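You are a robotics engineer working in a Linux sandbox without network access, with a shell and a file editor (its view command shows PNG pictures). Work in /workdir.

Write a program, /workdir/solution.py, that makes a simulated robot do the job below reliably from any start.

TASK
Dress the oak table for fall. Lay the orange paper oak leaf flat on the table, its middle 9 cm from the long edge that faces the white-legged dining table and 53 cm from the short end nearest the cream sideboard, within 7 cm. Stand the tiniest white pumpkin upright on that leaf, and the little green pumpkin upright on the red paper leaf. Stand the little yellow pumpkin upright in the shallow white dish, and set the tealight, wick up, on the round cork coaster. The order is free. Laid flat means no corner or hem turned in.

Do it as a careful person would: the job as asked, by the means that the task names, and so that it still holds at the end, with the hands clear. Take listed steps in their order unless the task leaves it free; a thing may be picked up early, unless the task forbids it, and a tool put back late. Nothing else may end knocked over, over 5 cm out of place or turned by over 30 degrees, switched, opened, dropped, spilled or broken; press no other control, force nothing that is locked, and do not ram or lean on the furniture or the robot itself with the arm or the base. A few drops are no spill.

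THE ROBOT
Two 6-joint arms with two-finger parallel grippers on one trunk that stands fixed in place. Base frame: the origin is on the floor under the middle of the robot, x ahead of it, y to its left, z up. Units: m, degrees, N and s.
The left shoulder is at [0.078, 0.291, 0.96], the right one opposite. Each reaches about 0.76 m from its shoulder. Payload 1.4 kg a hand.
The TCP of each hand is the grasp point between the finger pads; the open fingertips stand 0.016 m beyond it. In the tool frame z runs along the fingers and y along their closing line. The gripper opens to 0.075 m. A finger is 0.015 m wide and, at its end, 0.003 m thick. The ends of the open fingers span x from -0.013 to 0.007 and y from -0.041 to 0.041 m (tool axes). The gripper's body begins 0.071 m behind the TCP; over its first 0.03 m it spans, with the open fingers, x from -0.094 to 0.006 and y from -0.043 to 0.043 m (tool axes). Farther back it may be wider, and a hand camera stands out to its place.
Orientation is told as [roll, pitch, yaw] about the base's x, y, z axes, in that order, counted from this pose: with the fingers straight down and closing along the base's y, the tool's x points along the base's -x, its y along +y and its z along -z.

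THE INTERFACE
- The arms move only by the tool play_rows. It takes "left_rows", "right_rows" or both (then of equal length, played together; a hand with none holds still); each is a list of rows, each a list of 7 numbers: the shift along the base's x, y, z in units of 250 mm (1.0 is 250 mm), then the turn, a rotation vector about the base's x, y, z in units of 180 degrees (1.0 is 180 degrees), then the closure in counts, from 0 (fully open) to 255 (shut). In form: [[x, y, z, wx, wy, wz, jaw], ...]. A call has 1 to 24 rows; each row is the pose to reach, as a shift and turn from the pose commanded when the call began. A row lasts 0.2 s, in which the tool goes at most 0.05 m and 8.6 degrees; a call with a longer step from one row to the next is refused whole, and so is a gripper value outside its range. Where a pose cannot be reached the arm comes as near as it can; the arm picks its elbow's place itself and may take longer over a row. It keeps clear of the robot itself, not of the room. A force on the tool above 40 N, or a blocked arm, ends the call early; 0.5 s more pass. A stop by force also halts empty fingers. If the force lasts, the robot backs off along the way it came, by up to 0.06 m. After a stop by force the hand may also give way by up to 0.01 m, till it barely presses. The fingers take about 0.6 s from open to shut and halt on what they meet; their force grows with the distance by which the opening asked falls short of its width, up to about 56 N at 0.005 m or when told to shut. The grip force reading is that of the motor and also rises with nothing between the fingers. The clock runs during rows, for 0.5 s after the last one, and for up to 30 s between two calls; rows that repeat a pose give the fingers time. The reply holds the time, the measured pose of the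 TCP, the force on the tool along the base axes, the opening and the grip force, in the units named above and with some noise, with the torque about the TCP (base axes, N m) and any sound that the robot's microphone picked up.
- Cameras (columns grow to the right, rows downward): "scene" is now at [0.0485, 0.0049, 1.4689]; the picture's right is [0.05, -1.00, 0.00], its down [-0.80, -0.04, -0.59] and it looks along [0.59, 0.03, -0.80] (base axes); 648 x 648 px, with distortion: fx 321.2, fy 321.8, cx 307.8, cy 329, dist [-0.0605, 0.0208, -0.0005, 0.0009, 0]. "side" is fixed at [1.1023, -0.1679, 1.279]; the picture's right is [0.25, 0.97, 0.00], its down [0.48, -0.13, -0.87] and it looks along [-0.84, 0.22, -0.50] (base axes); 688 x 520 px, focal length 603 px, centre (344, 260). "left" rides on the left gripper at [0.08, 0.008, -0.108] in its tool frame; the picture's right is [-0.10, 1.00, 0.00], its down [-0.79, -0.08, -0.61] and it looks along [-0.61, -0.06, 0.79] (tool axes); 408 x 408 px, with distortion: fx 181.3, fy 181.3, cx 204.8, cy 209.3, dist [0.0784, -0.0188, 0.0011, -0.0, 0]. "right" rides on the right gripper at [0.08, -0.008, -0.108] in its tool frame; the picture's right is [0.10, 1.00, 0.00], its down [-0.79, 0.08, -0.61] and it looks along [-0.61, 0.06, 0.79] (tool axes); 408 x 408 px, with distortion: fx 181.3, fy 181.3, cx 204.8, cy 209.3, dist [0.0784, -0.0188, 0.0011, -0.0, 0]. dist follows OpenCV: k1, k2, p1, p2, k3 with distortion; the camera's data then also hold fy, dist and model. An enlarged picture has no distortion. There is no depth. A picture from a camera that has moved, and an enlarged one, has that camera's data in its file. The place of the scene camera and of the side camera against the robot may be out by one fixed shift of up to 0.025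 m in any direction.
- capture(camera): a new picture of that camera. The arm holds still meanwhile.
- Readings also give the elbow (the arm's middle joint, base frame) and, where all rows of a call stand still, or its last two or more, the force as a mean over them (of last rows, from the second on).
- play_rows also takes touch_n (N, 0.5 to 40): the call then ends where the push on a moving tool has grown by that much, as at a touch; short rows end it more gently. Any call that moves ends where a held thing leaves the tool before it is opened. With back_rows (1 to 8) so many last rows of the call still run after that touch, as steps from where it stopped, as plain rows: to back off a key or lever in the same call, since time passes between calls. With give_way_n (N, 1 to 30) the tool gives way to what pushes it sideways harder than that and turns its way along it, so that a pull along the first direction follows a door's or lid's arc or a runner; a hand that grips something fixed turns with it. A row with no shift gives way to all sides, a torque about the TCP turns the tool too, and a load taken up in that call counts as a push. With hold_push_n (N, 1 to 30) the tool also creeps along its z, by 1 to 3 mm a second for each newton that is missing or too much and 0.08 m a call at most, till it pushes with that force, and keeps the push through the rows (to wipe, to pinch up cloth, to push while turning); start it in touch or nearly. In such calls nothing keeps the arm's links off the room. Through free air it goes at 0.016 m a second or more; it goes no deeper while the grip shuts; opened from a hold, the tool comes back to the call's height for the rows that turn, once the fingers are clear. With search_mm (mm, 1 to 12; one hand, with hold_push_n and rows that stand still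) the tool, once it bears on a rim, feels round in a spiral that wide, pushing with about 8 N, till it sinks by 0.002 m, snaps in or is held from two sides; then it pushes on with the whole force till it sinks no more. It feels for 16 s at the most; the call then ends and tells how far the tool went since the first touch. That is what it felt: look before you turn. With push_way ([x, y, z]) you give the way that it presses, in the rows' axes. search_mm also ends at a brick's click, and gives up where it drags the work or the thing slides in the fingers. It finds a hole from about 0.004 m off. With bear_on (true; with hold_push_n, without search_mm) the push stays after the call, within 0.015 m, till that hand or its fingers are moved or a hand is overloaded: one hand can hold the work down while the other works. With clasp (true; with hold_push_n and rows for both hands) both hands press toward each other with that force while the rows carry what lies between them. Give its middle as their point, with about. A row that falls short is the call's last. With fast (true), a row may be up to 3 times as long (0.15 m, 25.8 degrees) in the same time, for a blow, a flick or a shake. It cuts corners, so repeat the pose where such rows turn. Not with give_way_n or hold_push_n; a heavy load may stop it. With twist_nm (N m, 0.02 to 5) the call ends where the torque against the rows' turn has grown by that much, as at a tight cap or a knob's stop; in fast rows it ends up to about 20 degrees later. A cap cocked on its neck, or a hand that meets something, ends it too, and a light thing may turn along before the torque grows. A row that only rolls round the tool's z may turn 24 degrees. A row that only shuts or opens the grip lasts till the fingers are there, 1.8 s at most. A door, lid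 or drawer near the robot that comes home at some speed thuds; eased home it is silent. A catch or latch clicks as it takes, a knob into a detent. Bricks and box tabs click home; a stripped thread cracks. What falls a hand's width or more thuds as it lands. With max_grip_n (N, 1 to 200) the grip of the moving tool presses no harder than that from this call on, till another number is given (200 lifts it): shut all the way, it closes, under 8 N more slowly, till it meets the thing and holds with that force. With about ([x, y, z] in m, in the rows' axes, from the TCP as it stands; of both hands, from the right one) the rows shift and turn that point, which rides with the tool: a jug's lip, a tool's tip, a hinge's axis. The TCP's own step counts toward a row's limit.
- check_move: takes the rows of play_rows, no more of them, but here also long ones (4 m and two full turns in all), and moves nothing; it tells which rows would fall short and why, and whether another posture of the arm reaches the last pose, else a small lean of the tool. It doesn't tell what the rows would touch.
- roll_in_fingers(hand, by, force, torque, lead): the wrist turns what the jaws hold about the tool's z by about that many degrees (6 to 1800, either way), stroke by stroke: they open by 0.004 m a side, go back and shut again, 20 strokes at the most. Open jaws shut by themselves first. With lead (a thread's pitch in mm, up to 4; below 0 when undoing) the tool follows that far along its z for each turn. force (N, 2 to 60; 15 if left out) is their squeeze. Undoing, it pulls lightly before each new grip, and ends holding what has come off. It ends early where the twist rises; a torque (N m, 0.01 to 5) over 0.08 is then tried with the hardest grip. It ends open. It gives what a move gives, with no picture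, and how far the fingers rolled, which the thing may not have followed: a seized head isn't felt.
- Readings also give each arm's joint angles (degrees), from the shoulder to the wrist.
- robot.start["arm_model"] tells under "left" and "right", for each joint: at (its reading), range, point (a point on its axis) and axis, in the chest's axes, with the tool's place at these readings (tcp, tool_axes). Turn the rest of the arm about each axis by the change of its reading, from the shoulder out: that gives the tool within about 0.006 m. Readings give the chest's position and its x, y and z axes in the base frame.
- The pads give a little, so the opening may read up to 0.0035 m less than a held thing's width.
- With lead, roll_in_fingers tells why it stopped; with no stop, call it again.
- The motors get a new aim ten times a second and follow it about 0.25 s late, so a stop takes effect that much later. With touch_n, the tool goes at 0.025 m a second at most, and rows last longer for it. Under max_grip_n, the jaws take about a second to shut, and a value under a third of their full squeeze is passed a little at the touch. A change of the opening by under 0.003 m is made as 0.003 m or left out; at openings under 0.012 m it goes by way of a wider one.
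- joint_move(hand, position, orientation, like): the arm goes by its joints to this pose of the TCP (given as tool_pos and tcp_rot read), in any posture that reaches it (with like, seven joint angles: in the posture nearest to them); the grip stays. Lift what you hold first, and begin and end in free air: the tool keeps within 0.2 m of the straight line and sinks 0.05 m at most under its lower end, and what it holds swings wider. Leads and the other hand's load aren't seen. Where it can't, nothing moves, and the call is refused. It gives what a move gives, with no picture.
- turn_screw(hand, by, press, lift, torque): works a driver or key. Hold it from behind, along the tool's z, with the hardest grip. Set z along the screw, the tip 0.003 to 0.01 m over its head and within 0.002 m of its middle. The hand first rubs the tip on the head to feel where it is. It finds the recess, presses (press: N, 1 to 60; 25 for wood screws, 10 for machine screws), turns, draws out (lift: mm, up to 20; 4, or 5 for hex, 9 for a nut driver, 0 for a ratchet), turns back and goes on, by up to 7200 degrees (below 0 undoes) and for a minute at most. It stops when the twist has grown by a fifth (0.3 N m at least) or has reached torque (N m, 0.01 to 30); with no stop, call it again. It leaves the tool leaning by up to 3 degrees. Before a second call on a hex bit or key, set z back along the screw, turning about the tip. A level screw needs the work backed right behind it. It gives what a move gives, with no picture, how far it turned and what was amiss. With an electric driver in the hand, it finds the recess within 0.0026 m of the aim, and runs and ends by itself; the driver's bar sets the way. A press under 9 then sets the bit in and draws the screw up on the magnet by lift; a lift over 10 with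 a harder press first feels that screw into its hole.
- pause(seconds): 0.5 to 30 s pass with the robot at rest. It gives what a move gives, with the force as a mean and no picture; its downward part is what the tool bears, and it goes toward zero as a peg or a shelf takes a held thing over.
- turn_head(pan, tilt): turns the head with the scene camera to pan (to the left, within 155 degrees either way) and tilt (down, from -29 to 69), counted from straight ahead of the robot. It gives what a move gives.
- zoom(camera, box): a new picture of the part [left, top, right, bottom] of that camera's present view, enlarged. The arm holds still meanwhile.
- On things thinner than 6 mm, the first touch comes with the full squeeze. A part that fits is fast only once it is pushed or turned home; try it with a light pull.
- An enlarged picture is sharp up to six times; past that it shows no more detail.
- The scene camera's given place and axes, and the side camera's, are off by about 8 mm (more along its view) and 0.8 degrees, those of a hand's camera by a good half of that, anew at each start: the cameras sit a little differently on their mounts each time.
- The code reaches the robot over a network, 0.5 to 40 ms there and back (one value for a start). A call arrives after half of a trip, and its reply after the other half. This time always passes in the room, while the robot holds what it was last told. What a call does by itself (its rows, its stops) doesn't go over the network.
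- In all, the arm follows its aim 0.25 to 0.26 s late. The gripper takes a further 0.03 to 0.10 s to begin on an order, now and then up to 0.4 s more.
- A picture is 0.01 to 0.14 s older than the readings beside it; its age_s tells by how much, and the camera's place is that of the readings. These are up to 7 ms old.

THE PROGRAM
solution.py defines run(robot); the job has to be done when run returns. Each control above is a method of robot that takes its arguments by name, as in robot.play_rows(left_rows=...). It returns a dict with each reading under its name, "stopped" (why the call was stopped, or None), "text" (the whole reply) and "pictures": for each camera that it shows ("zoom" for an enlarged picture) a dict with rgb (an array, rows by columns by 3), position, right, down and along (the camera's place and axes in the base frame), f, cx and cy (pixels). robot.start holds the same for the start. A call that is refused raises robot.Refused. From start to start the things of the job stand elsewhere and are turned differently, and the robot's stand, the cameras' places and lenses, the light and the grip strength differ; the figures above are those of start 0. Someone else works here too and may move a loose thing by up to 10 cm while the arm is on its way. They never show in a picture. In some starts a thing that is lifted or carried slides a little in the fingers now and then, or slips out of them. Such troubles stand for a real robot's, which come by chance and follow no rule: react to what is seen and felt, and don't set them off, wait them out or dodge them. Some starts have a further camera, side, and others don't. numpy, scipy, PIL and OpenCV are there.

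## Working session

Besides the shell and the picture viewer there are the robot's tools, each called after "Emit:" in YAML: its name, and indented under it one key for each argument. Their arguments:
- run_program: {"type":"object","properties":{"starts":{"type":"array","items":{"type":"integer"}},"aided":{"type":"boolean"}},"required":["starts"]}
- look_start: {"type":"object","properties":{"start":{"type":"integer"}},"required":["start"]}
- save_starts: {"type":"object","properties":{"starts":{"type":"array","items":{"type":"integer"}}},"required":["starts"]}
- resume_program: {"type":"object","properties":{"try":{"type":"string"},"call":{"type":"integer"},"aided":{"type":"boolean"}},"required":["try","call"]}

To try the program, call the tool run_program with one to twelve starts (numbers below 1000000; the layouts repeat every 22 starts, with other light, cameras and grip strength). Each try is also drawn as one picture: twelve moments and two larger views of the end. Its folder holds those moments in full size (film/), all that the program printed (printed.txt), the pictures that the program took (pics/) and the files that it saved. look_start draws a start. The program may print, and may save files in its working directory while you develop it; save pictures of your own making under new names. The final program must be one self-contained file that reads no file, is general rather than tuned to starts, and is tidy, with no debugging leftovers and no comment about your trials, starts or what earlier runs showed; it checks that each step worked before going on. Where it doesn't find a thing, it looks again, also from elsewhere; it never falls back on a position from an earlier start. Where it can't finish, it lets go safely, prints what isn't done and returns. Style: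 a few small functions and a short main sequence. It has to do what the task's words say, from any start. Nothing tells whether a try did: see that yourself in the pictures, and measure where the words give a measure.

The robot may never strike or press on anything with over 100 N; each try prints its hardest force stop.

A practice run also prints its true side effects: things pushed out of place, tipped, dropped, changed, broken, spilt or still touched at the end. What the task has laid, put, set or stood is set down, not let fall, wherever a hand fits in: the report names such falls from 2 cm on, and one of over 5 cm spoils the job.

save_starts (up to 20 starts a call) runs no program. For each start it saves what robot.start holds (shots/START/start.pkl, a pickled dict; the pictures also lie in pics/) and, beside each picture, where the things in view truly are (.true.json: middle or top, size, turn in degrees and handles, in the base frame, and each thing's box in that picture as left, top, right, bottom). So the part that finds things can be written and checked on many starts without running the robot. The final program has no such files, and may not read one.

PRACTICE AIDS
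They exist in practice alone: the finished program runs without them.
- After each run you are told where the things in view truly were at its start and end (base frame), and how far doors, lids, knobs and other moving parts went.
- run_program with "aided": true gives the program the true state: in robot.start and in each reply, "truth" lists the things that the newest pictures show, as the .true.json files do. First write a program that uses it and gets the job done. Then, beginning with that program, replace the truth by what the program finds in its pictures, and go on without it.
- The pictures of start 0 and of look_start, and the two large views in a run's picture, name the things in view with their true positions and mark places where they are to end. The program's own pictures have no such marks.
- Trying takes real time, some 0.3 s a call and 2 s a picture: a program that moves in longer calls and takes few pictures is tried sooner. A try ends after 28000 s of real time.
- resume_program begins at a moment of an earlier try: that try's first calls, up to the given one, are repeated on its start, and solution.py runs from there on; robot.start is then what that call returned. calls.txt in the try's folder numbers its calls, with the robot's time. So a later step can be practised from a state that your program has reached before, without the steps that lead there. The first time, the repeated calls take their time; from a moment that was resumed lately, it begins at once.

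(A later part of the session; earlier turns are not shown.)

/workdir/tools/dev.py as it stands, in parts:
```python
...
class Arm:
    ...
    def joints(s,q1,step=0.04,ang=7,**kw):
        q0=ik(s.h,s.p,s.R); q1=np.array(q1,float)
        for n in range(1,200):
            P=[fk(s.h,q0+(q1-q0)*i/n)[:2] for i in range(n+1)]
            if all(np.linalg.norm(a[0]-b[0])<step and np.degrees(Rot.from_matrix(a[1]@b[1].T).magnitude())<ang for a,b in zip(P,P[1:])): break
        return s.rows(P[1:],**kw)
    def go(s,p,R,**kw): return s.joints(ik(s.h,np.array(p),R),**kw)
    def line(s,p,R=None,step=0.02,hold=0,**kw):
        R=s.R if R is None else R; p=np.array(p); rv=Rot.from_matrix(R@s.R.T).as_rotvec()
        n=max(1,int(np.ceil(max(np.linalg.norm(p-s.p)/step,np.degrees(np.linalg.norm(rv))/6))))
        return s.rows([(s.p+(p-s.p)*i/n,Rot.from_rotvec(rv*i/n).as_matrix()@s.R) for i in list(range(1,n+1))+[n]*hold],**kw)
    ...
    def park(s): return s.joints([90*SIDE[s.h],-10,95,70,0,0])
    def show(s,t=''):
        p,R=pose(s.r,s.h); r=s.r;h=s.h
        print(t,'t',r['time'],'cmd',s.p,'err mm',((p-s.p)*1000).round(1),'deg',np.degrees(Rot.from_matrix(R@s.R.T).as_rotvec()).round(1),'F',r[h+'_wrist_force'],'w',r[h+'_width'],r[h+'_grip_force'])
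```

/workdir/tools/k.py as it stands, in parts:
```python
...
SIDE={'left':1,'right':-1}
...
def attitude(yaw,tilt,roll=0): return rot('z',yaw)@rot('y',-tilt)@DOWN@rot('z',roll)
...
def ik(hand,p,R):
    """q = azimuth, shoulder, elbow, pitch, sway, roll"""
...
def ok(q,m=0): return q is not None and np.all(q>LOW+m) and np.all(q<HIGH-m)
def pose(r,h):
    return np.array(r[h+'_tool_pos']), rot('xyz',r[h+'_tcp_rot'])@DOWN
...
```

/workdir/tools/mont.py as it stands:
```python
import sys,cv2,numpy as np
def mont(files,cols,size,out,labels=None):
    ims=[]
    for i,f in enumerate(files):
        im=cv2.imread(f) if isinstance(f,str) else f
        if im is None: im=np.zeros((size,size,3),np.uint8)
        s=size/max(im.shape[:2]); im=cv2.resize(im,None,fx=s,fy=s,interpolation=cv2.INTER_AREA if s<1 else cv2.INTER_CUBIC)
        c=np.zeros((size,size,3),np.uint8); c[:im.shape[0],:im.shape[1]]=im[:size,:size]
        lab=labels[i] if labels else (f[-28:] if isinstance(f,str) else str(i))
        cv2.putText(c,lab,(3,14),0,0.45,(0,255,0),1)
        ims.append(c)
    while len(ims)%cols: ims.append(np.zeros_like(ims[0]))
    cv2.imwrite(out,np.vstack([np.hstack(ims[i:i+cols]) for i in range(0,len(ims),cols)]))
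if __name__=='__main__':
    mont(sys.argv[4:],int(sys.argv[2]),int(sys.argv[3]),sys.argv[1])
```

View /workdir/view/a.png

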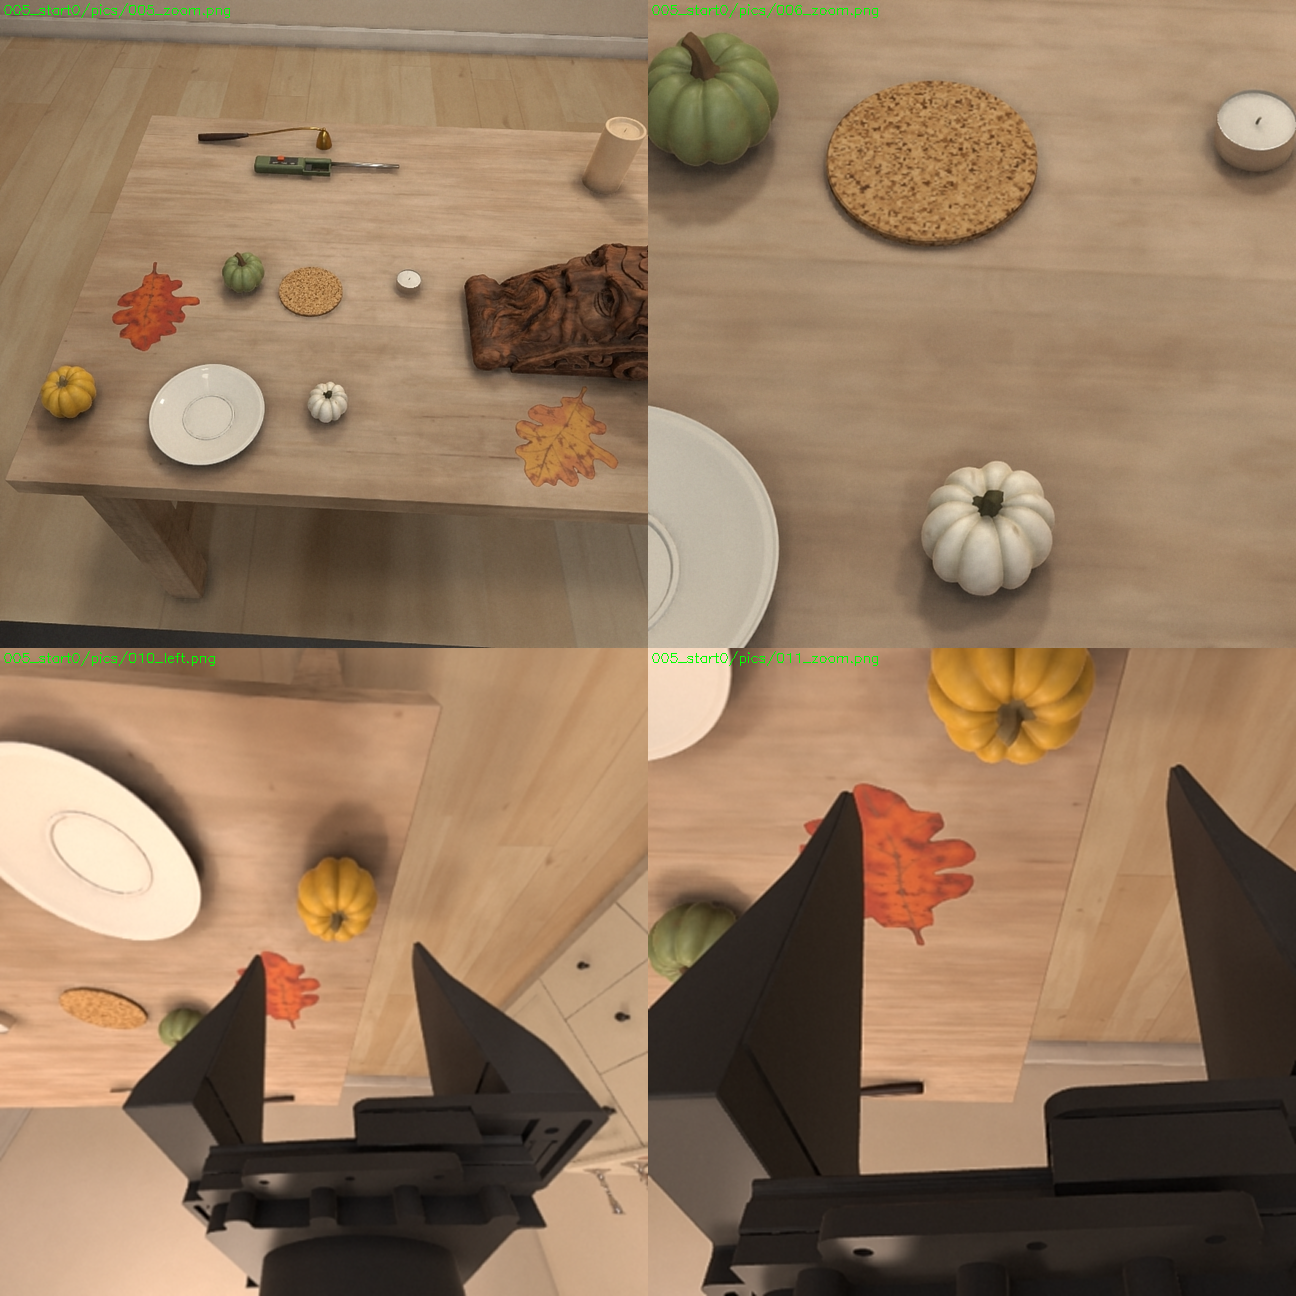

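```bash
cd /workdir; cat >> tools/dev.py <<'E'
def truth(r,name):
    for t in r['truth']:
        if t['name']==name and 'centre' in t: return t
def look(robot,box=(130,200,480,450)): return robot.zoom(camera='scene',box=list(box))
E
cat > solution.py <<'E'
import os, sys, time, pickle
sys.path.insert(0,'/workdir/tools')
from dev import *
def run(robot):
    L,A=Arm(robot,'left'),Arm(robot,'right')
    L.park()
    A.jaw=255
    R=attitude(0,10)
    A.go([0.415,-0.275,0.86],R); A.show('hover')
    robot.zoom(camera='right',box=[0,0,408,408])
    A.line([0.415,-0.275,0.815]); A.show()
    for i in range(12):
        A.line(A.p-[0,0,0.003]); A.show(i)
    robot.zoom(camera='right',box=[100,100,300,300])
    look(robot)
    A.line(A.p+[0,0,0.006]); A.show('up')
    for i in range(6):
        A.line(A.p+[0,0.03,0],step=0.006); A.show(i)
        r=robot.zoom(camera='right',box=[100,100,300,300]); t=truth(r,'paper oak leaf'); print(t['centre'],t['top_z'],t['lies_open'])
    A.line(A.p+[0,0,0.06],step=0.01);A.show()
    look(robot)
E
```

```text
(no output)
```

Emit:
run_program:
  starts: [0]
  aided: true

```text
start 0: the program ran to its end; ended at 28 s after 33 calls; force stops 0; side effects: none; picture: runs/006_start0/film.png
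truly, at the start (base frame, m): paper oak leaf middle [0.424, -0.299, 0.78], its own corners [[0.509, -0.343, 0.78], [0.404, -0.233, 0.78], [0.36, -0.301, 0.78], [0.448, -0.361, 0.78]], 100% lying open; table edge near the pumpkin candle top [0.42, -0.12, 0.78], turned 180.0 degrees; tiny white pumpkin middle [0.453, 0.013, 0.806], turned -94.0 degrees; tealight middle [0.683, -0.103, 0.788], turned -140.0 degrees; coaster top [0.66, 0.05, 0.786], turned 180.0 degrees; little green pumpkin middle [0.675, 0.156, 0.813], turned 115.0 degrees; red paper leaf middle [0.615, 0.29, 0.78], its own corners [[0.708, 0.31, 0.78], [0.556, 0.325, 0.78], [0.568, 0.246, 0.78], [0.672, 0.256, 0.78]], 100% lying open; little yellow pumpkin middle [0.447, 0.357, 0.811], turned 5.0 degrees; candle dish top [0.43, 0.17, 0.786], turned 180.0 degrees; white candle dish middle [0.43, 0.17, 0.79], turned 180.0 degrees; coaster middle [0.66, 0.05, 0.783], turned 180.0 degrees
truly, at the end (base frame, m): paper oak leaf middle [0.429, -0.122, 0.78], its own corners [[0.514, -0.165, 0.78], [0.408, -0.057, 0.78], [0.365, -0.125, 0.78], [0.453, -0.184, 0.78]], 100% lying open; table edge near the pumpkin candle top [0.42, -0.12, 0.78], turned 180.0 degrees; tiny white pumpkin middle [0.453, 0.013, 0.806], turned -94.0 degrees; tealight middle [0.683, -0.103, 0.788], turned -140.0 degrees; coaster top [0.66, 0.05, 0.786], turned 180.0 degrees; little green pumpkin middle [0.675, 0.156, 0.813], turned 115.0 degrees; red paper leaf middle [0.615, 0.29, 0.78], its own corners [[0.708, 0.31, 0.78], [0.556, 0.325, 0.78], [0.568, 0.246, 0.78], [0.672, 0.256, 0.78]], 100% lying open; little yellow pumpkin middle [0.447, 0.357, 0.811], turned 5.0 degrees; candle dish top [0.43, 0.17, 0.786], turned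 180.0 degrees; white candle dish middle [0.43, 0.17, 0.79], turned 180.0 degrees; coaster middle [0.66, 0.05, 0.783], turned 180.0 degrees; brown carved bookend middle [0.604, -0.328, 0.878], turned 180.0 degrees; blue pumpkin lid middle [0.395, -0.48, 0.822], turned 144.0 degrees; thin coverless book middle [0.607, -0.461, 0.865], turned 180.0 degrees; glue-stained coverless book middle [0.608, -0.49, 0.86], turned 180.0 degrees
0.415 -0.275  0.815] err mm [ 2.4 -0.4  5.4] deg [-0.1 -0.6 -0.1] F [-0.5, -0.3, 4.2] w 0.0 40.9
0 t 7.6 cmd [ 0.415 -0.275  0.812] err mm [ 1.7 -0.5  4.9] deg [-0.1 -0.6 -0.1] F [0.6, -0.6, 2.6] w 0.0 40.5
1 t 8.4 cmd [ 0.415 -0.275  0.809] err mm [ 1.6 -0.7  4.6] deg [-0.1 -0.6 -0.1] F [0.6, -0.2, 2.4] w 0.0 40.8
2 t 9.1 cmd [ 0.415 -0.275  0.806] err mm [1.6 0.  5.1] deg [-0.1 -0.5 -0.1] F [-3.0, 0.0, 0.9] w 0.0 41.0
3 t 9.8 cmd [ 0.415 -0.275  0.803] err mm [2.6 0.  4.9] deg [-0.1 -0.6 -0.1] F [0.6, -0.6, 2.6] w 0.0 40.8
4 t 10.6 cmd [ 0.415 -0.275  0.8  ] err mm [ 2.1 -0.2  4.2] deg [-0.1 -0.5 -0.1] F [-0.5, -0.6, 1.5] w 0.0 40.7
5 t 11.3 cmd [ 0.415 -0.275  0.797] err mm [2.4 0.1 4.8] deg [-0.1 -0.6 -0.1] F [0.5, 0.3, 1.6] w 0.0 40.5
6 t 12.0 cmd [ 0.415 -0.275  0.794] err mm [ 1.9 -0.1  4.1] deg [-0.1 -0.5 -0.1] F [0.2, 0.4, 1.7] w 0.0 41.0
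7 t 12.8 cmd [ 0.415 -0.275  0.791] err mm [ 2.6 -0.1  5.1] deg [-0.1 -0.6 -0.1] F [-3.3, -0.3, 3.4] w 0.0 41.2
8 t 13.5 cmd [ 0.415 -0.275  0.788] err mm [ 2.6 -0.4  8. ] deg [-0.1 -0.6 -0.1] F [-1.1, 0.1, 4.3] w 0.0 40.2
9 t 14.2 cmd [ 0.415 -0.275  0.785] err mm [ 2.6 -0.1 10.9] deg [-0.1 -0.6 -0.1] F [-1.3, -1.2, 5.9] w 0.0 40.6
10 t 15.0 cmd [ 0.415 -0.275  0.782] err mm [ 2.7  0.  13.7] deg [-0.1 -0.6 -0. ] F [-2.0, -0.9, 6.9] w 0.0 40.5
11 t 15.7 cmd [ 0.415 -0.275  0.779] err mm [ 2.7  0.1 16.6] deg [-0.1 -0.6 -0. ] F [1.2, -0.4, 9.7] w 0.0 40.9
up t 16.5 cmd [ 0.415 -0.275  0.785] err mm [ 2.6  0.  10.9] deg [-0.1 -0.6 -0. ] F [-0.1, -1.2, 5.8] w 0.0 40.6
0 t 18.0 cmd [ 0.415 -0.245  0.785] err mm [ 4.6 -5.6 10.9] deg [-1.2 -1.4 -0. ] F [-2.4, -1.6, 6.1] w 0.0 41.1
[0.427, -0.276, 0.78] 0.78 1.0
1 t 19.6 cmd [ 0.415 -0.215  0.785] err mm [ 6.9 -5.  10.9] deg [-0.8 -2.1  0. ] F [0.0, -2.9, 4.8] w 0.0 41.0
[0.43, -0.245, 0.78] 0.78 1.0
2 t 21.2 cmd [ 0.415 -0.185  0.785] err mm [ 8.7 -5.1 11.2] deg [-0.7 -2.3  0.1] F [-2.8, -2.8, 5.8] w 0.0 41.1
[0.432, -0.215, 0.78] 0.78 1.0
3 t 22.7 cmd [ 0.415 -0.155  0.785] err mm [ 7.9 -3.8 11.6] deg [-0.3 -2.2 -0.1] F [-2.9, -2.5, 4.5] w 0.0 40.6
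[0.431, -0.183, 0.78] 0.78 1.0
4 t 24.3 cmd [ 0.415 -0.125  0.785] err mm [ 7.1 -3.2 12. ] deg [-0.1 -1.9  0.1] F [-3.1, -2.9, 4.1] w 0.0 40.6
[0.43, -0.152, 0.78] 0.78 1.0
5 t 25.9 cmd [ 0.415 -0.095  0.785] err mm [ 7.5 -3.2 12.2] deg [-0.1 -1.8  0.1] F [-3.8, -4.4, 4.6] w 0.0 40.8
[0.431, -0.122, 0.78] 0.78 1.0
 t 27.8 cmd [ 0.415 -0.095  0.845] err mm [-1.4 -3.5 -8.5] deg [-0.9  0.7  0.1] F [-0.7, -1.4, -3.1] w 0.0 40.9
```

```bash
cd /workdir
cat > solution.py <<'E'
import os, sys, time, pickle
sys.path.insert(0,'/workdir/tools')
from dev import *
def run(robot):
    arms={h:Arm(robot,h) for h in SIDE}; D=[]; J=[]
    for a in arms.values(): a.park()
    r=robot.capture(camera='scene'); D.append(dict(tag='wide',pic=r['pictures']['scene'],truth=r['truth']))
    T={t['name']:np.array(t['centre']) for t in r['truth'] if 'centre' in t}
    mid=(T['red paper leaf']+T['paper oak leaf'])/2
    robot.turn_head(pan=float(np.degrees(np.arctan2(mid[1],mid[0]))),tilt=54)
    for box in ([0,0,648,648],[110,110,538,538],[110,200,340,430],[300,200,530,430]):
        r=robot.zoom(camera='scene',box=box); D.append(dict(tag='scene',pic=r['pictures']['zoom'],truth=r['truth']))
    truth0=D[1]['truth']
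    for h,a in arms.items():
        base=np.array([0.06,0.3*SIDE[h]])
        for name in ['little yellow pumpkin','white candle dish','red paper leaf','little green pumpkin','coaster','tiny white pumpkin','tealight','paper oak leaf']:
            if name not in T: continue
            P=T[name]; d=P[:2]-base; other=np.linalg.norm(P[:2]-base*[1,-1])
            if np.linalg.norm(d)>other+0.03: continue
            yaw=np.degrees(np.arctan2(d[1],d[0])); P=np.array([P[0],P[1],0.808])
            tilt=next((t for t in range(15,56,5) if ok(ik(h,P+[*(d/np.linalg.norm(d)*0.01),0],attitude(yaw,t)))),55)
            R=attitude(yaw,tilt)
            a.joints([yaw,-10,95,70,0,0])
            for back,up in ((0.07,0.05),(0.035,0.035)):
                p=P-back*R[:,2]+[0,0,up]
                if not ok(ik(h,p,R)): continue
                if back<0.05 and (tilt>40 or name in('paper oak leaf','tealight')): continue
                a.go(p,R); J.append((h,ik(h,a.p,a.R),ik(h,*pose(a.r,h))))
                for box in ([0,0,408,408],[94,50,314,270]):
                    r=robot.zoom(camera=h,box=box); D.append(dict(tag=name,hand=h,pic=r['pictures']['zoom'],truth=r['truth'],pose=pose(a.r,h),cmd=(a.p,a.R),width=a.r[h+'_width'],back=back,full=box[0]==0))
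            a.joints([yaw,-10,95,70,0,0])
        a.park()
    pickle.dump(dict(D=D,J=J,start={k:v for k,v in robot.start.items()}),open('data.pkl','wb'))
E
```

```text
(no output)
```

Emit:
run_program:
  starts: [1,4,6,10,15,19,36,43]
  aided: true

```text
start 1: the program ran to its end; ended at 55 s after 52 calls; force stops 0; side effects: none; picture: runs/007_start1/film.png
truly, at the start (base frame, m): paper oak leaf middle [0.374, -0.299, 0.78], its own corners [[0.459, -0.343, 0.78], [0.354, -0.233, 0.78], [0.31, -0.301, 0.78], [0.398, -0.361, 0.78]], 100% lying open; table edge near the pumpkin candle top [0.37, -0.12, 0.78], turned 180.0 degrees; tiny white pumpkin middle [0.43, 0.045, 0.806], turned 81.0 degrees; tealight middle [0.451, -0.039, 0.788], turned -91.0 degrees; coaster top [0.61, 0.05, 0.786], turned 180.0 degrees; little green pumpkin middle [0.526, 0.158, 0.813], turned -32.0 degrees; red paper leaf middle [0.565, 0.29, 0.78], its own corners [[0.658, 0.31, 0.78], [0.506, 0.325, 0.78], [0.518, 0.246, 0.78], [0.622, 0.256, 0.78]], 100% lying open; little yellow pumpkin middle [0.377, 0.367, 0.811], turned -40.0 degrees; candle dish top [0.38, 0.17, 0.786], turned 180.0 degrees; white candle dish middle [0.38, 0.17, 0.79], turned 180.0 degrees; coaster middle [0.61, 0.05, 0.783], turned 180.0 degrees; brown carved bookend middle [0.554, -0.328, 0.878], turned 180.0 degrees
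truly, at the end (base frame, m): paper oak leaf middle [0.374, -0.299, 0.78], its own corners [[0.459, -0.343, 0.78], [0.354, -0.233, 0.78], [0.31, -0.301, 0.78], [0.398, -0.361, 0.78]], 100% lying open; table edge near the pumpkin candle top [0.37, -0.12, 0.78], turned 180.0 degrees; tiny white pumpkin middle [0.43, 0.045, 0.806], turned 81.0 degrees; tealight middle [0.451, -0.039, 0.788], turned -91.0 degrees; coaster top [0.61, 0.05, 0.786], turned 180.0 degrees; little green pumpkin middle [0.526, 0.158, 0.813], turned -32.0 degrees; red paper leaf middle [0.565, 0.29, 0.78], its own corners [[0.658, 0.31, 0.78], [0.506, 0.325, 0.78], [0.518, 0.246, 0.78], [0.622, 0.256, 0.78]], 100% lying open; little yellow pumpkin middle [0.377, 0.367, 0.811], turned -40.0 degrees; candle dish top [0.38, 0.17, 0.786], turned 180.0 degrees; blue pumpkin lid middle [0.345, -0.48, 0.822], turned 144.0 degrees; blue pumpkin candle middle [0.38, -0.75, 0.82], turned 180.0 degrees
truly, parts that move: lighter gas slider slides from 0 (shut) to 12 (open) mm: 0 at the start, 0 to 0 on the way, 0 at the end; lighter trigger slides from 0 (shut) to 9 (open) mm: -0 at the start, -0 to -0 on the way, -0 at the end

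start 4: the program ran to its end; ended at 65 s after 57 calls; force stops 0; side effects: none; picture: runs/007_start4/film.png
truly, at the start (base frame, m): paper oak leaf middle [0.474, -0.349, 0.78], its own corners [[0.559, -0.393, 0.78], [0.454, -0.283, 0.78], [0.41, -0.351, 0.78], [0.498, -0.411, 0.78]], 100% lying open; table edge near the pumpkin candle top [0.47, -0.17, 0.78], turned 180.0 degrees; tiny white pumpkin middle [0.596, -0.023, 0.806], turned -25.0 degrees; tealight middle [0.721, -0.166, 0.788], turned -175.0 degrees; coaster top [0.71, 0.0, 0.786], turned 180.0 degrees; little green pumpkin middle [0.711, 0.113, 0.813], turned -53.0 degrees; red paper leaf middle [0.665, 0.24, 0.78], its own corners [[0.758, 0.26, 0.78], [0.606, 0.275, 0.78], [0.618, 0.196, 0.78], [0.722, 0.206, 0.78]], 100% lying open; little yellow pumpkin middle [0.444, 0.281, 0.811], turned -103.0 degrees; candle dish top [0.48, 0.12, 0.786], turned 180.0 degrees; white candle dish middle [0.48, 0.12, 0.79], turned 180.0 degrees
truly, at the end (base frame, m): paper oak leaf middle [0.474, -0.349, 0.78], its own corners [[0.559, -0.393, 0.78], [0.454, -0.283, 0.78], [0.41, -0.351, 0.78], [0.498, -0.411, 0.78]], 100% lying open; table edge near the pumpkin candle top [0.47, -0.17, 0.78], turned 180.0 degrees; tiny white pumpkin middle [0.596, -0.023, 0.806], turned -25.0 degrees; tealight middle [0.721, -0.166, 0.788], turned -175.0 degrees; coaster top [0.71, 0.0, 0.786], turned 180.0 degrees; little green pumpkin middle [0.711, 0.113, 0.813], turned -53.0 degrees; red paper leaf middle [0.665, 0.24, 0.78], its own corners [[0.758, 0.26, 0.78], [0.606, 0.275, 0.78], [0.618, 0.196, 0.78], [0.722, 0.206, 0.78]], 100% lying open; little yellow pumpkin middle [0.444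, 0.281, 0.811], turned -103.0 degrees; candle dish top [0.48, 0.12, 0.786], turned 180.0 degrees
truly, parts that move: lighter gas slider slides from 0 (shut) to 12 (open) mm: 0 at the start, 0 to 0 on the way, 0 at the end; lighter trigger slides from 0 (shut) to 9 (open) mm: -0 at the start, -0 to -0 on the way, -0 at the end

start 6: the program ran to its end; ended at 57 s after 52 calls; force stops 0; side effects: none; picture: runs/007_start6/film.png
truly, at the start (base frame, m): paper oak leaf middle [0.424, -0.349, 0.78], its own corners [[0.509, -0.393, 0.78], [0.404, -0.283, 0.78], [0.36, -0.351, 0.78], [0.448, -0.411, 0.78]], 100% lying open; table edge near the pumpkin candle top [0.42, -0.17, 0.78], turned 180.0 degrees; tiny white pumpkin middle [0.517, -0.041, 0.806], turned 86.0 degrees; tealight middle [0.559, -0.186, 0.788], turned -23.0 degrees; coaster top [0.66, 0.0, 0.786], turned 180.0 degrees; little green pumpkin middle [0.646, 0.111, 0.813], turned 101.0 degrees; red paper leaf middle [0.615, 0.24, 0.78], its own corners [[0.708, 0.26, 0.78], [0.556, 0.275, 0.78], [0.568, 0.196, 0.78], [0.672, 0.206, 0.78]], 100% lying open; little yellow pumpkin middle [0.453, 0.255, 0.811], turned 86.0 degrees; candle dish top [0.43, 0.12, 0.786], turned 180.0 degrees; white candle dish middle [0.43, 0.12, 0.79], turned 180.0 degrees; blue pumpkin lid middle [0.395, -0.53, 0.822], turned 144.0 degrees; brown carved bookend middle [0.604, -0.378, 0.878], turned 180.0 degrees
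truly, at the end (base frame, m): paper oak leaf middle [0.424, -0.349, 0.78], its own corners [[0.509, -0.393, 0.78], [0.404, -0.283, 0.78], [0.36, -0.351, 0.78], [0.448, -0.411, 0.78]], 100% lying open; table edge near the pumpkin candle top [0.42, -0.17, 0.78], turned 180.0 degrees; tiny white pumpkin middle [0.517, -0.041, 0.806], turned 86.0 degrees; tealight middle [0.559, -0.186, 0.788], turned -23.0 degrees; coaster top [0.66, 0.0, 0.786], turned 180.0 degrees; little green pumpkin middle [0.646, 0.111, 0.813], turned 101.0 degrees; red paper leaf middle [0.615, 0.24, 0.78], its own corners [[0.708, 0.26, 0.78], [0.556, 0.275, 0.78], [0.568, 0.196, 0.78], [0.672, 0.206, 0.78]], 100% lying open; little yellow pumpkin middle [0.453, 0.255, 0.811], turned 86.0 degrees; candle dish top [0.43, 0.12, 0.786], turned 180.0 degrees; blue pumpkin lid middle [0.395, -0.53, 0.822], turned 144.0 degrees
truly, parts that move: lighter gas slider slides from 0 (shut) to 12 (open) mm: 0 at the start, 0 to 0 on the way, 0 at the end; lighter trigger slides from 0 (shut) to 9 (open) mm: -0 at the start, -0 to -0 on the way, -0 at the end

start 10: the program ran to its end; ended at 64 s after 59 calls; force stops 0; side effects: none; picture: runs/007_start10/film.png
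truly, at the start (base frame, m): paper oak leaf middle [0.759, -0.229, 0.78], its own corners [[0.849, -0.201, 0.78], [0.698, -0.197, 0.78], [0.715, -0.276, 0.78], [0.819, -0.256, 0.78]], 100% lying open; table edge near the pumpkin candle top [0.629, -0.106, 0.78], turned -135.0 degrees; tiny white pumpkin middle [0.606, -0.025, 0.806], turned 36.0 degrees; tealight middle [0.774, -0.011, 0.788], turned -38.0 degrees; coaster top [0.679, 0.184, 0.786], turned -135.0 degrees; little green pumpkin middle [0.563, 0.16, 0.813], turned 131.0 degrees; red paper leaf middle [0.477, 0.322, 0.78], its own corners [[0.529, 0.402, 0.78], [0.411, 0.305, 0.78], [0.476, 0.257, 0.78], [0.541, 0.338, 0.78]], 100% lying open; little yellow pumpkin middle [0.335, 0.238, 0.811], turned 122.0 degrees; candle dish top [0.431, 0.106, 0.786], turned -135.0 degrees; white candle dish middle [0.431, 0.106, 0.79], turned -135.0 degrees; coaster middle [0.679, 0.184, 0.783], turned -135.0 degrees
truly, at the end (base frame, m): paper oak leaf middle [0.759, -0.229, 0.78], its own corners [[0.849, -0.201, 0.78], [0.698, -0.197, 0.78], [0.715, -0.276, 0.78], [0.819, -0.256, 0.78]], 100% lying open; table edge near the pumpkin candle top [0.629, -0.106, 0.78], turned -135.0 degrees; tiny white pumpkin middle [0.606, -0.025, 0.806], turned 36.0 degrees; tealight middle [0.774, -0.011, 0.788], turned -38.0 degrees; coaster top [0.679, 0.184, 0.786], turned -135.0 degrees; little green pumpkin middle [0.563, 0.16, 0.813], turned 131.0 degrees; red paper leaf middle [0.477, 0.322, 0.78], its own corners [[0.529, 0.402, 0.78], [0.411, 0.305, 0.78], [0.476, 0.257, 0.78], [0.541, 0.338, 0.78]], 100% lying open; little yellow pumpkin middle [0.335, 0.238, 0.811], turned 122.0 degrees; candle dish top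 [0.431, 0.106, 0.786], turned -135.0 degrees
truly, parts that move: lighter gas slider slides from 0 (shut) to 12 (open) mm: 0 at the start, 0 to 0 on the way, 0 at the end; lighter trigger slides from 0 (shut) to 9 (open) mm: -0 at the start, -0 to -0 on the way, -0 at the end

start 15: the program ran to its end; ended at 57 s after 49 calls; force stops 0; side effects: none; picture: runs/007_start15/film.png
truly, at the start (base frame, m): paper oak leaf middle [0.475, -0.299, 0.78], its own corners [[0.559, -0.343, 0.78], [0.454, -0.233, 0.78], [0.41, -0.3, 0.78], [0.498, -0.361, 0.78]], 100% lying open; table edge near the pumpkin candle top [0.47, -0.12, 0.78], turned -180.0 degrees; tiny white pumpkin middle [0.655, 0.168, 0.806], turned -59.0 degrees; tealight middle [0.661, -0.108, 0.788], turned 143.0 degrees; coaster top [0.71, 0.05, 0.786], turned -180.0 degrees; little green pumpkin middle [0.761, 0.162, 0.813], turned 138.0 degrees; red paper leaf middle [0.665, 0.29, 0.78], its own corners [[0.758, 0.31, 0.78], [0.606, 0.325, 0.78], [0.618, 0.246, 0.78], [0.722, 0.257, 0.78]], 100% lying open; little yellow pumpkin middle [0.461, 0.335, 0.811], turned -107.0 degrees; candle dish top [0.48, 0.17, 0.786], turned -180.0 degrees; white candle dish middle [0.48, 0.17, 0.79], turned -180.0 degrees
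truly, at the end (base frame, m): paper oak leaf middle [0.475, -0.299, 0.78], its own corners [[0.559, -0.343, 0.78], [0.454, -0.233, 0.78], [0.41, -0.3, 0.78], [0.498, -0.361, 0.78]], 100% lying open; table edge near the pumpkin candle top [0.47, -0.12, 0.78], turned -180.0 degrees; tiny white pumpkin middle [0.655, 0.168, 0.806], turned -59.0 degrees; tealight middle [0.661, -0.108, 0.788], turned 143.0 degrees; coaster top [0.71, 0.05, 0.786], turned -180.0 degrees; little green pumpkin middle [0.761, 0.162, 0.813], turned 138.0 degrees; red paper leaf middle [0.665, 0.29, 0.78], its own corners [[0.758, 0.31, 0.78], [0.606, 0.325, 0.78], [0.618, 0.246, 0.78], [0.722, 0.257, 0.78]], 100% lying open; little yellow pumpkin middle [0.461, 0.335, 0.811], turned -107.0 degrees; candle dish top [0.48, 0.17, 0.786], turned -180.0 degrees
truly, parts that move: lighter trigger slides from 0 (shut) to 9 (open) mm: -0 at the start, -0 to -0 on the way, -0 at the end; lighter gas slider slides from 0 (shut) to 12 (open) mm: 0 at the start, 0 to 0 on the way, 0 at the end

start 19: the program ran to its end; ended at 55 s after 60 calls; force stops 0; side effects: none; picture: runs/007_start19/film.png
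truly, at the start (base frame, m): paper oak leaf middle [0.617, 0.054, 0.78], its own corners [[0.708, 0.082, 0.78], [0.557, 0.086, 0.78], [0.573, 0.007, 0.78], [0.678, 0.026, 0.78]], 100% lying open; table edge near the pumpkin candle top [0.488, 0.177, 0.78], turned -135.0 degrees; tiny white pumpkin middle [0.448, 0.344, 0.806], turned 104.0 degrees; tealight middle [0.507, 0.296, 0.788], turned -57.0 degrees; coaster top [0.537, 0.467, 0.786], turned -135.0 degrees; little green pumpkin middle [0.498, 0.594, 0.813], turned -25.0 degrees; red paper leaf middle [0.336, 0.605, 0.78], its own corners [[0.388, 0.685, 0.78], [0.27, 0.588, 0.78], [0.334, 0.54, 0.78], [0.4, 0.621, 0.78]], 100% lying open; little yellow pumpkin middle [0.203, 0.523, 0.811], turned -37.0 degrees; candle dish top [0.29, 0.389, 0.786], turned -135.0 degrees; white candle dish middle [0.29, 0.389, 0.79], turned -135.0 degrees; coaster middle [0.537, 0.467, 0.783], turned -135.0 degrees
truly, at the end (base frame, m): paper oak leaf middle [0.617, 0.054, 0.78], its own corners [[0.708, 0.082, 0.78], [0.557, 0.086, 0.78], [0.573, 0.007, 0.78], [0.678, 0.026, 0.78]], 100% lying open; table edge near the pumpkin candle top [0.488, 0.177, 0.78], turned -135.0 degrees; tiny white pumpkin middle [0.448, 0.344, 0.806], turned 104.0 degrees; tealight middle [0.507, 0.296, 0.788], turned -57.0 degrees; coaster top [0.537, 0.467, 0.786], turned -135.0 degrees; little green pumpkin middle [0.498, 0.594, 0.813], turned -25.0 degrees; red paper leaf middle [0.336, 0.605, 0.78], its own corners [[0.388, 0.685, 0.78], [0.27, 0.588, 0.78], [0.334, 0.54, 0.78], [0.4, 0.621, 0.78]], 100% lying open; little yellow pumpkin middle [0.203, 0.523, 0.811], turned -37.0 degrees; candle dish top [0.29, 0.389, 0.786],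 turned -135.0 degrees; white candle dish middle [0.29, 0.389, 0.79], turned -135.0 degrees
truly, parts that move: lighter gas slider slides from 0 (shut) to 12 (open) mm: 0 at the start, 0 to 0 on the way, 0 at the end; lighter trigger slides from 0 (shut) to 9 (open) mm: -0 at the start, -0 to -0 on the way, -0 at the end

start 36: the program ran to its end; ended at 56 s after 52 calls; force stops 0; side effects: none; picture: runs/007_start36/film.png
truly, at the start (base frame, m): paper oak leaf middle [0.374, -0.399, 0.78], its own corners [[0.459, -0.443, 0.78], [0.354, -0.333, 0.78], [0.31, -0.401, 0.78], [0.398, -0.461, 0.78]], 100% lying open; table edge near the pumpkin candle top [0.37, -0.22, 0.78], turned 180.0 degrees; tiny white pumpkin middle [0.522, -0.17, 0.806], turned -167.0 degrees; tealight middle [0.699, -0.277, 0.788], turned 133.0 degrees; coaster top [0.61, -0.05, 0.786], turned 180.0 degrees; little green pumpkin middle [0.561, 0.061, 0.813], turned -19.0 degrees; red paper leaf middle [0.565, 0.19, 0.78], its own corners [[0.658, 0.21, 0.78], [0.506, 0.225, 0.78], [0.518, 0.146, 0.78], [0.622, 0.156, 0.78]], 100% lying open; little yellow pumpkin middle [0.41, 0.219, 0.811], turned -60.0 degrees; candle dish top [0.38, 0.07, 0.786], turned 180.0 degrees; white candle dish middle [0.38, 0.07, 0.79], turned 180.0 degrees; brown carved bookend middle [0.554, -0.428, 0.878], turned 180.0 degrees; blue pumpkin lid middle [0.345, -0.58, 0.822], turned 144.0 degrees; coaster middle [0.61, -0.05, 0.783], turned 180.0 degrees; thin coverless book middle [0.557, -0.561, 0.865], turned 180.0 degrees
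truly, at the end (base frame, m): paper oak leaf middle [0.374, -0.399, 0.78], its own corners [[0.459, -0.443, 0.78], [0.354, -0.333, 0.78], [0.31, -0.401, 0.78], [0.398, -0.461, 0.78]], 100% lying open; table edge near the pumpkin candle top [0.37, -0.22, 0.78], turned 180.0 degrees; tiny white pumpkin middle [0.514, -0.253, 0.806], turned -165.0 degrees; tealight middle [0.699, -0.277, 0.788], turned 133.0 degrees; coaster top [0.61, -0.05, 0.786], turned 180.0 degrees; little green pumpkin middle [0.561, 0.061, 0.813], turned -19.0 degrees; red paper leaf middle [0.565, 0.19, 0.78], its own corners [[0.658, 0.21, 0.78], [0.506, 0.225, 0.78], [0.518, 0.146, 0.78], [0.622, 0.156, 0.78]], 100% lying open; little yellow pumpkin middle [0.41, 0.219, 0.811], turned -60.0 degrees; candle dish top [0.38, 0.07, 0.786], turned 180.0 degrees; blue pumpkin lid middle [0.345, -0.58, 0.822], turned 144.0 degrees
truly, parts that move: lighter gas slider slides from 0 (shut) to 12 (open) mm: 0 at the start, 0 to 0 on the way, 0 at the end; lighter trigger slides from 0 (shut) to 9 (open) mm: -0 at the start, -0 to -0 on the way, -0 at the end

start 43: the program ran to its end; ended at 55 s after 52 calls; force stops 0; side effects: none; picture: runs/007_start43/film.png
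truly, at the start (base frame, m): paper oak leaf middle [0.424, -0.349, 0.78], its own corners [[0.509, -0.393, 0.78], [0.404, -0.283, 0.78], [0.36, -0.351, 0.78], [0.448, -0.411, 0.78]], 100% lying open; table edge near the pumpkin candle top [0.42, -0.17, 0.78], turned 180.0 degrees; tiny white pumpkin middle [0.444, -0.092, 0.806], turned 48.0 degrees; tealight middle [0.524, -0.199, 0.788], turned -11.0 degrees; coaster top [0.66, 0.0, 0.786], turned 180.0 degrees; little green pumpkin middle [0.605, 0.121, 0.813], turned -4.0 degrees; red paper leaf middle [0.615, 0.24, 0.78], its own corners [[0.708, 0.26, 0.78], [0.556, 0.275, 0.78], [0.568, 0.196, 0.78], [0.672, 0.206, 0.78]], 100% lying open; little yellow pumpkin middle [0.458, 0.279, 0.811], turned 85.0 degrees; candle dish top [0.43, 0.12, 0.786], turned 180.0 degrees; white candle dish middle [0.43, 0.12, 0.79], turned 180.0 degrees; brown carved bookend middle [0.604, -0.378, 0.878], turned 180.0 degrees; coaster middle [0.66, 0.0, 0.783], turned 180.0 degrees
truly, at the end (base frame, m): paper oak leaf middle [0.424, -0.349, 0.78], its own corners [[0.509, -0.393, 0.78], [0.404, -0.283, 0.78], [0.36, -0.351, 0.78], [0.448, -0.411, 0.78]], 100% lying open; table edge near the pumpkin candle top [0.42, -0.17, 0.78], turned 180.0 degrees; tiny white pumpkin middle [0.444, -0.092, 0.806], turned 48.0 degrees; tealight middle [0.524, -0.199, 0.788], turned -11.0 degrees; coaster top [0.66, 0.0, 0.786], turned 180.0 degrees; little green pumpkin middle [0.605, 0.121, 0.813], turned -4.0 degrees; red paper leaf middle [0.615, 0.24, 0.78], its own corners [[0.708, 0.26, 0.78], [0.556, 0.275, 0.78], [0.568, 0.196, 0.78], [0.672, 0.206, 0.78]], 100% lying open; little yellow pumpkin middle [0.458, 0.279, 0.811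], turned 85.0 degrees; candle dish top [0.43, 0.12, 0.786], turned 180.0 degrees; blue pumpkin lid middle [0.395, -0.53, 0.822], turned 144.0 degrees
truly, parts that move: lighter gas slider slides from 0 (shut) to 12 (open) mm: 0 at the start, 0 to 0 on the way, 0 at the end; lighter trigger slides from 0 (shut) to 9 (open) mm: -0 at the start, -0 to -0 on the way, -0 at the end
```

```bash
cd /workdir; cat > tools/data.py <<'E'
import pickle,glob,numpy as np,cv2
def load(pat='/workdir/runs/007_start*/data.pkl'):
    return {int(f.split('start')[1].split('/')[0]):pickle.load(open(f,'rb')) for f in sorted(glob.glob(pat))}
def bgr(p): return np.ascontiguousarray(p['rgb'][...,::-1])
E
cd tools; python3 -c "
from data import *; from mont import mont
A=load()
mont([bgr(d['D'][2]['pic']) for d in A.values()],4,480,'../view/a.png',[str(k) for k in A])
ims=[];lab=[]
for s in (1,4,15,19):
    for e in A[s]['D']:
        if 'hand' in e and e['full'] and e['back']>0.05: ims.append(bgr(e['pic']));lab.append(f\"{s} {e['tag'][-14:]}\")
mont(ims[:35],7,270,'../view/b.png',lab)
"
```

```text
(no output)
```

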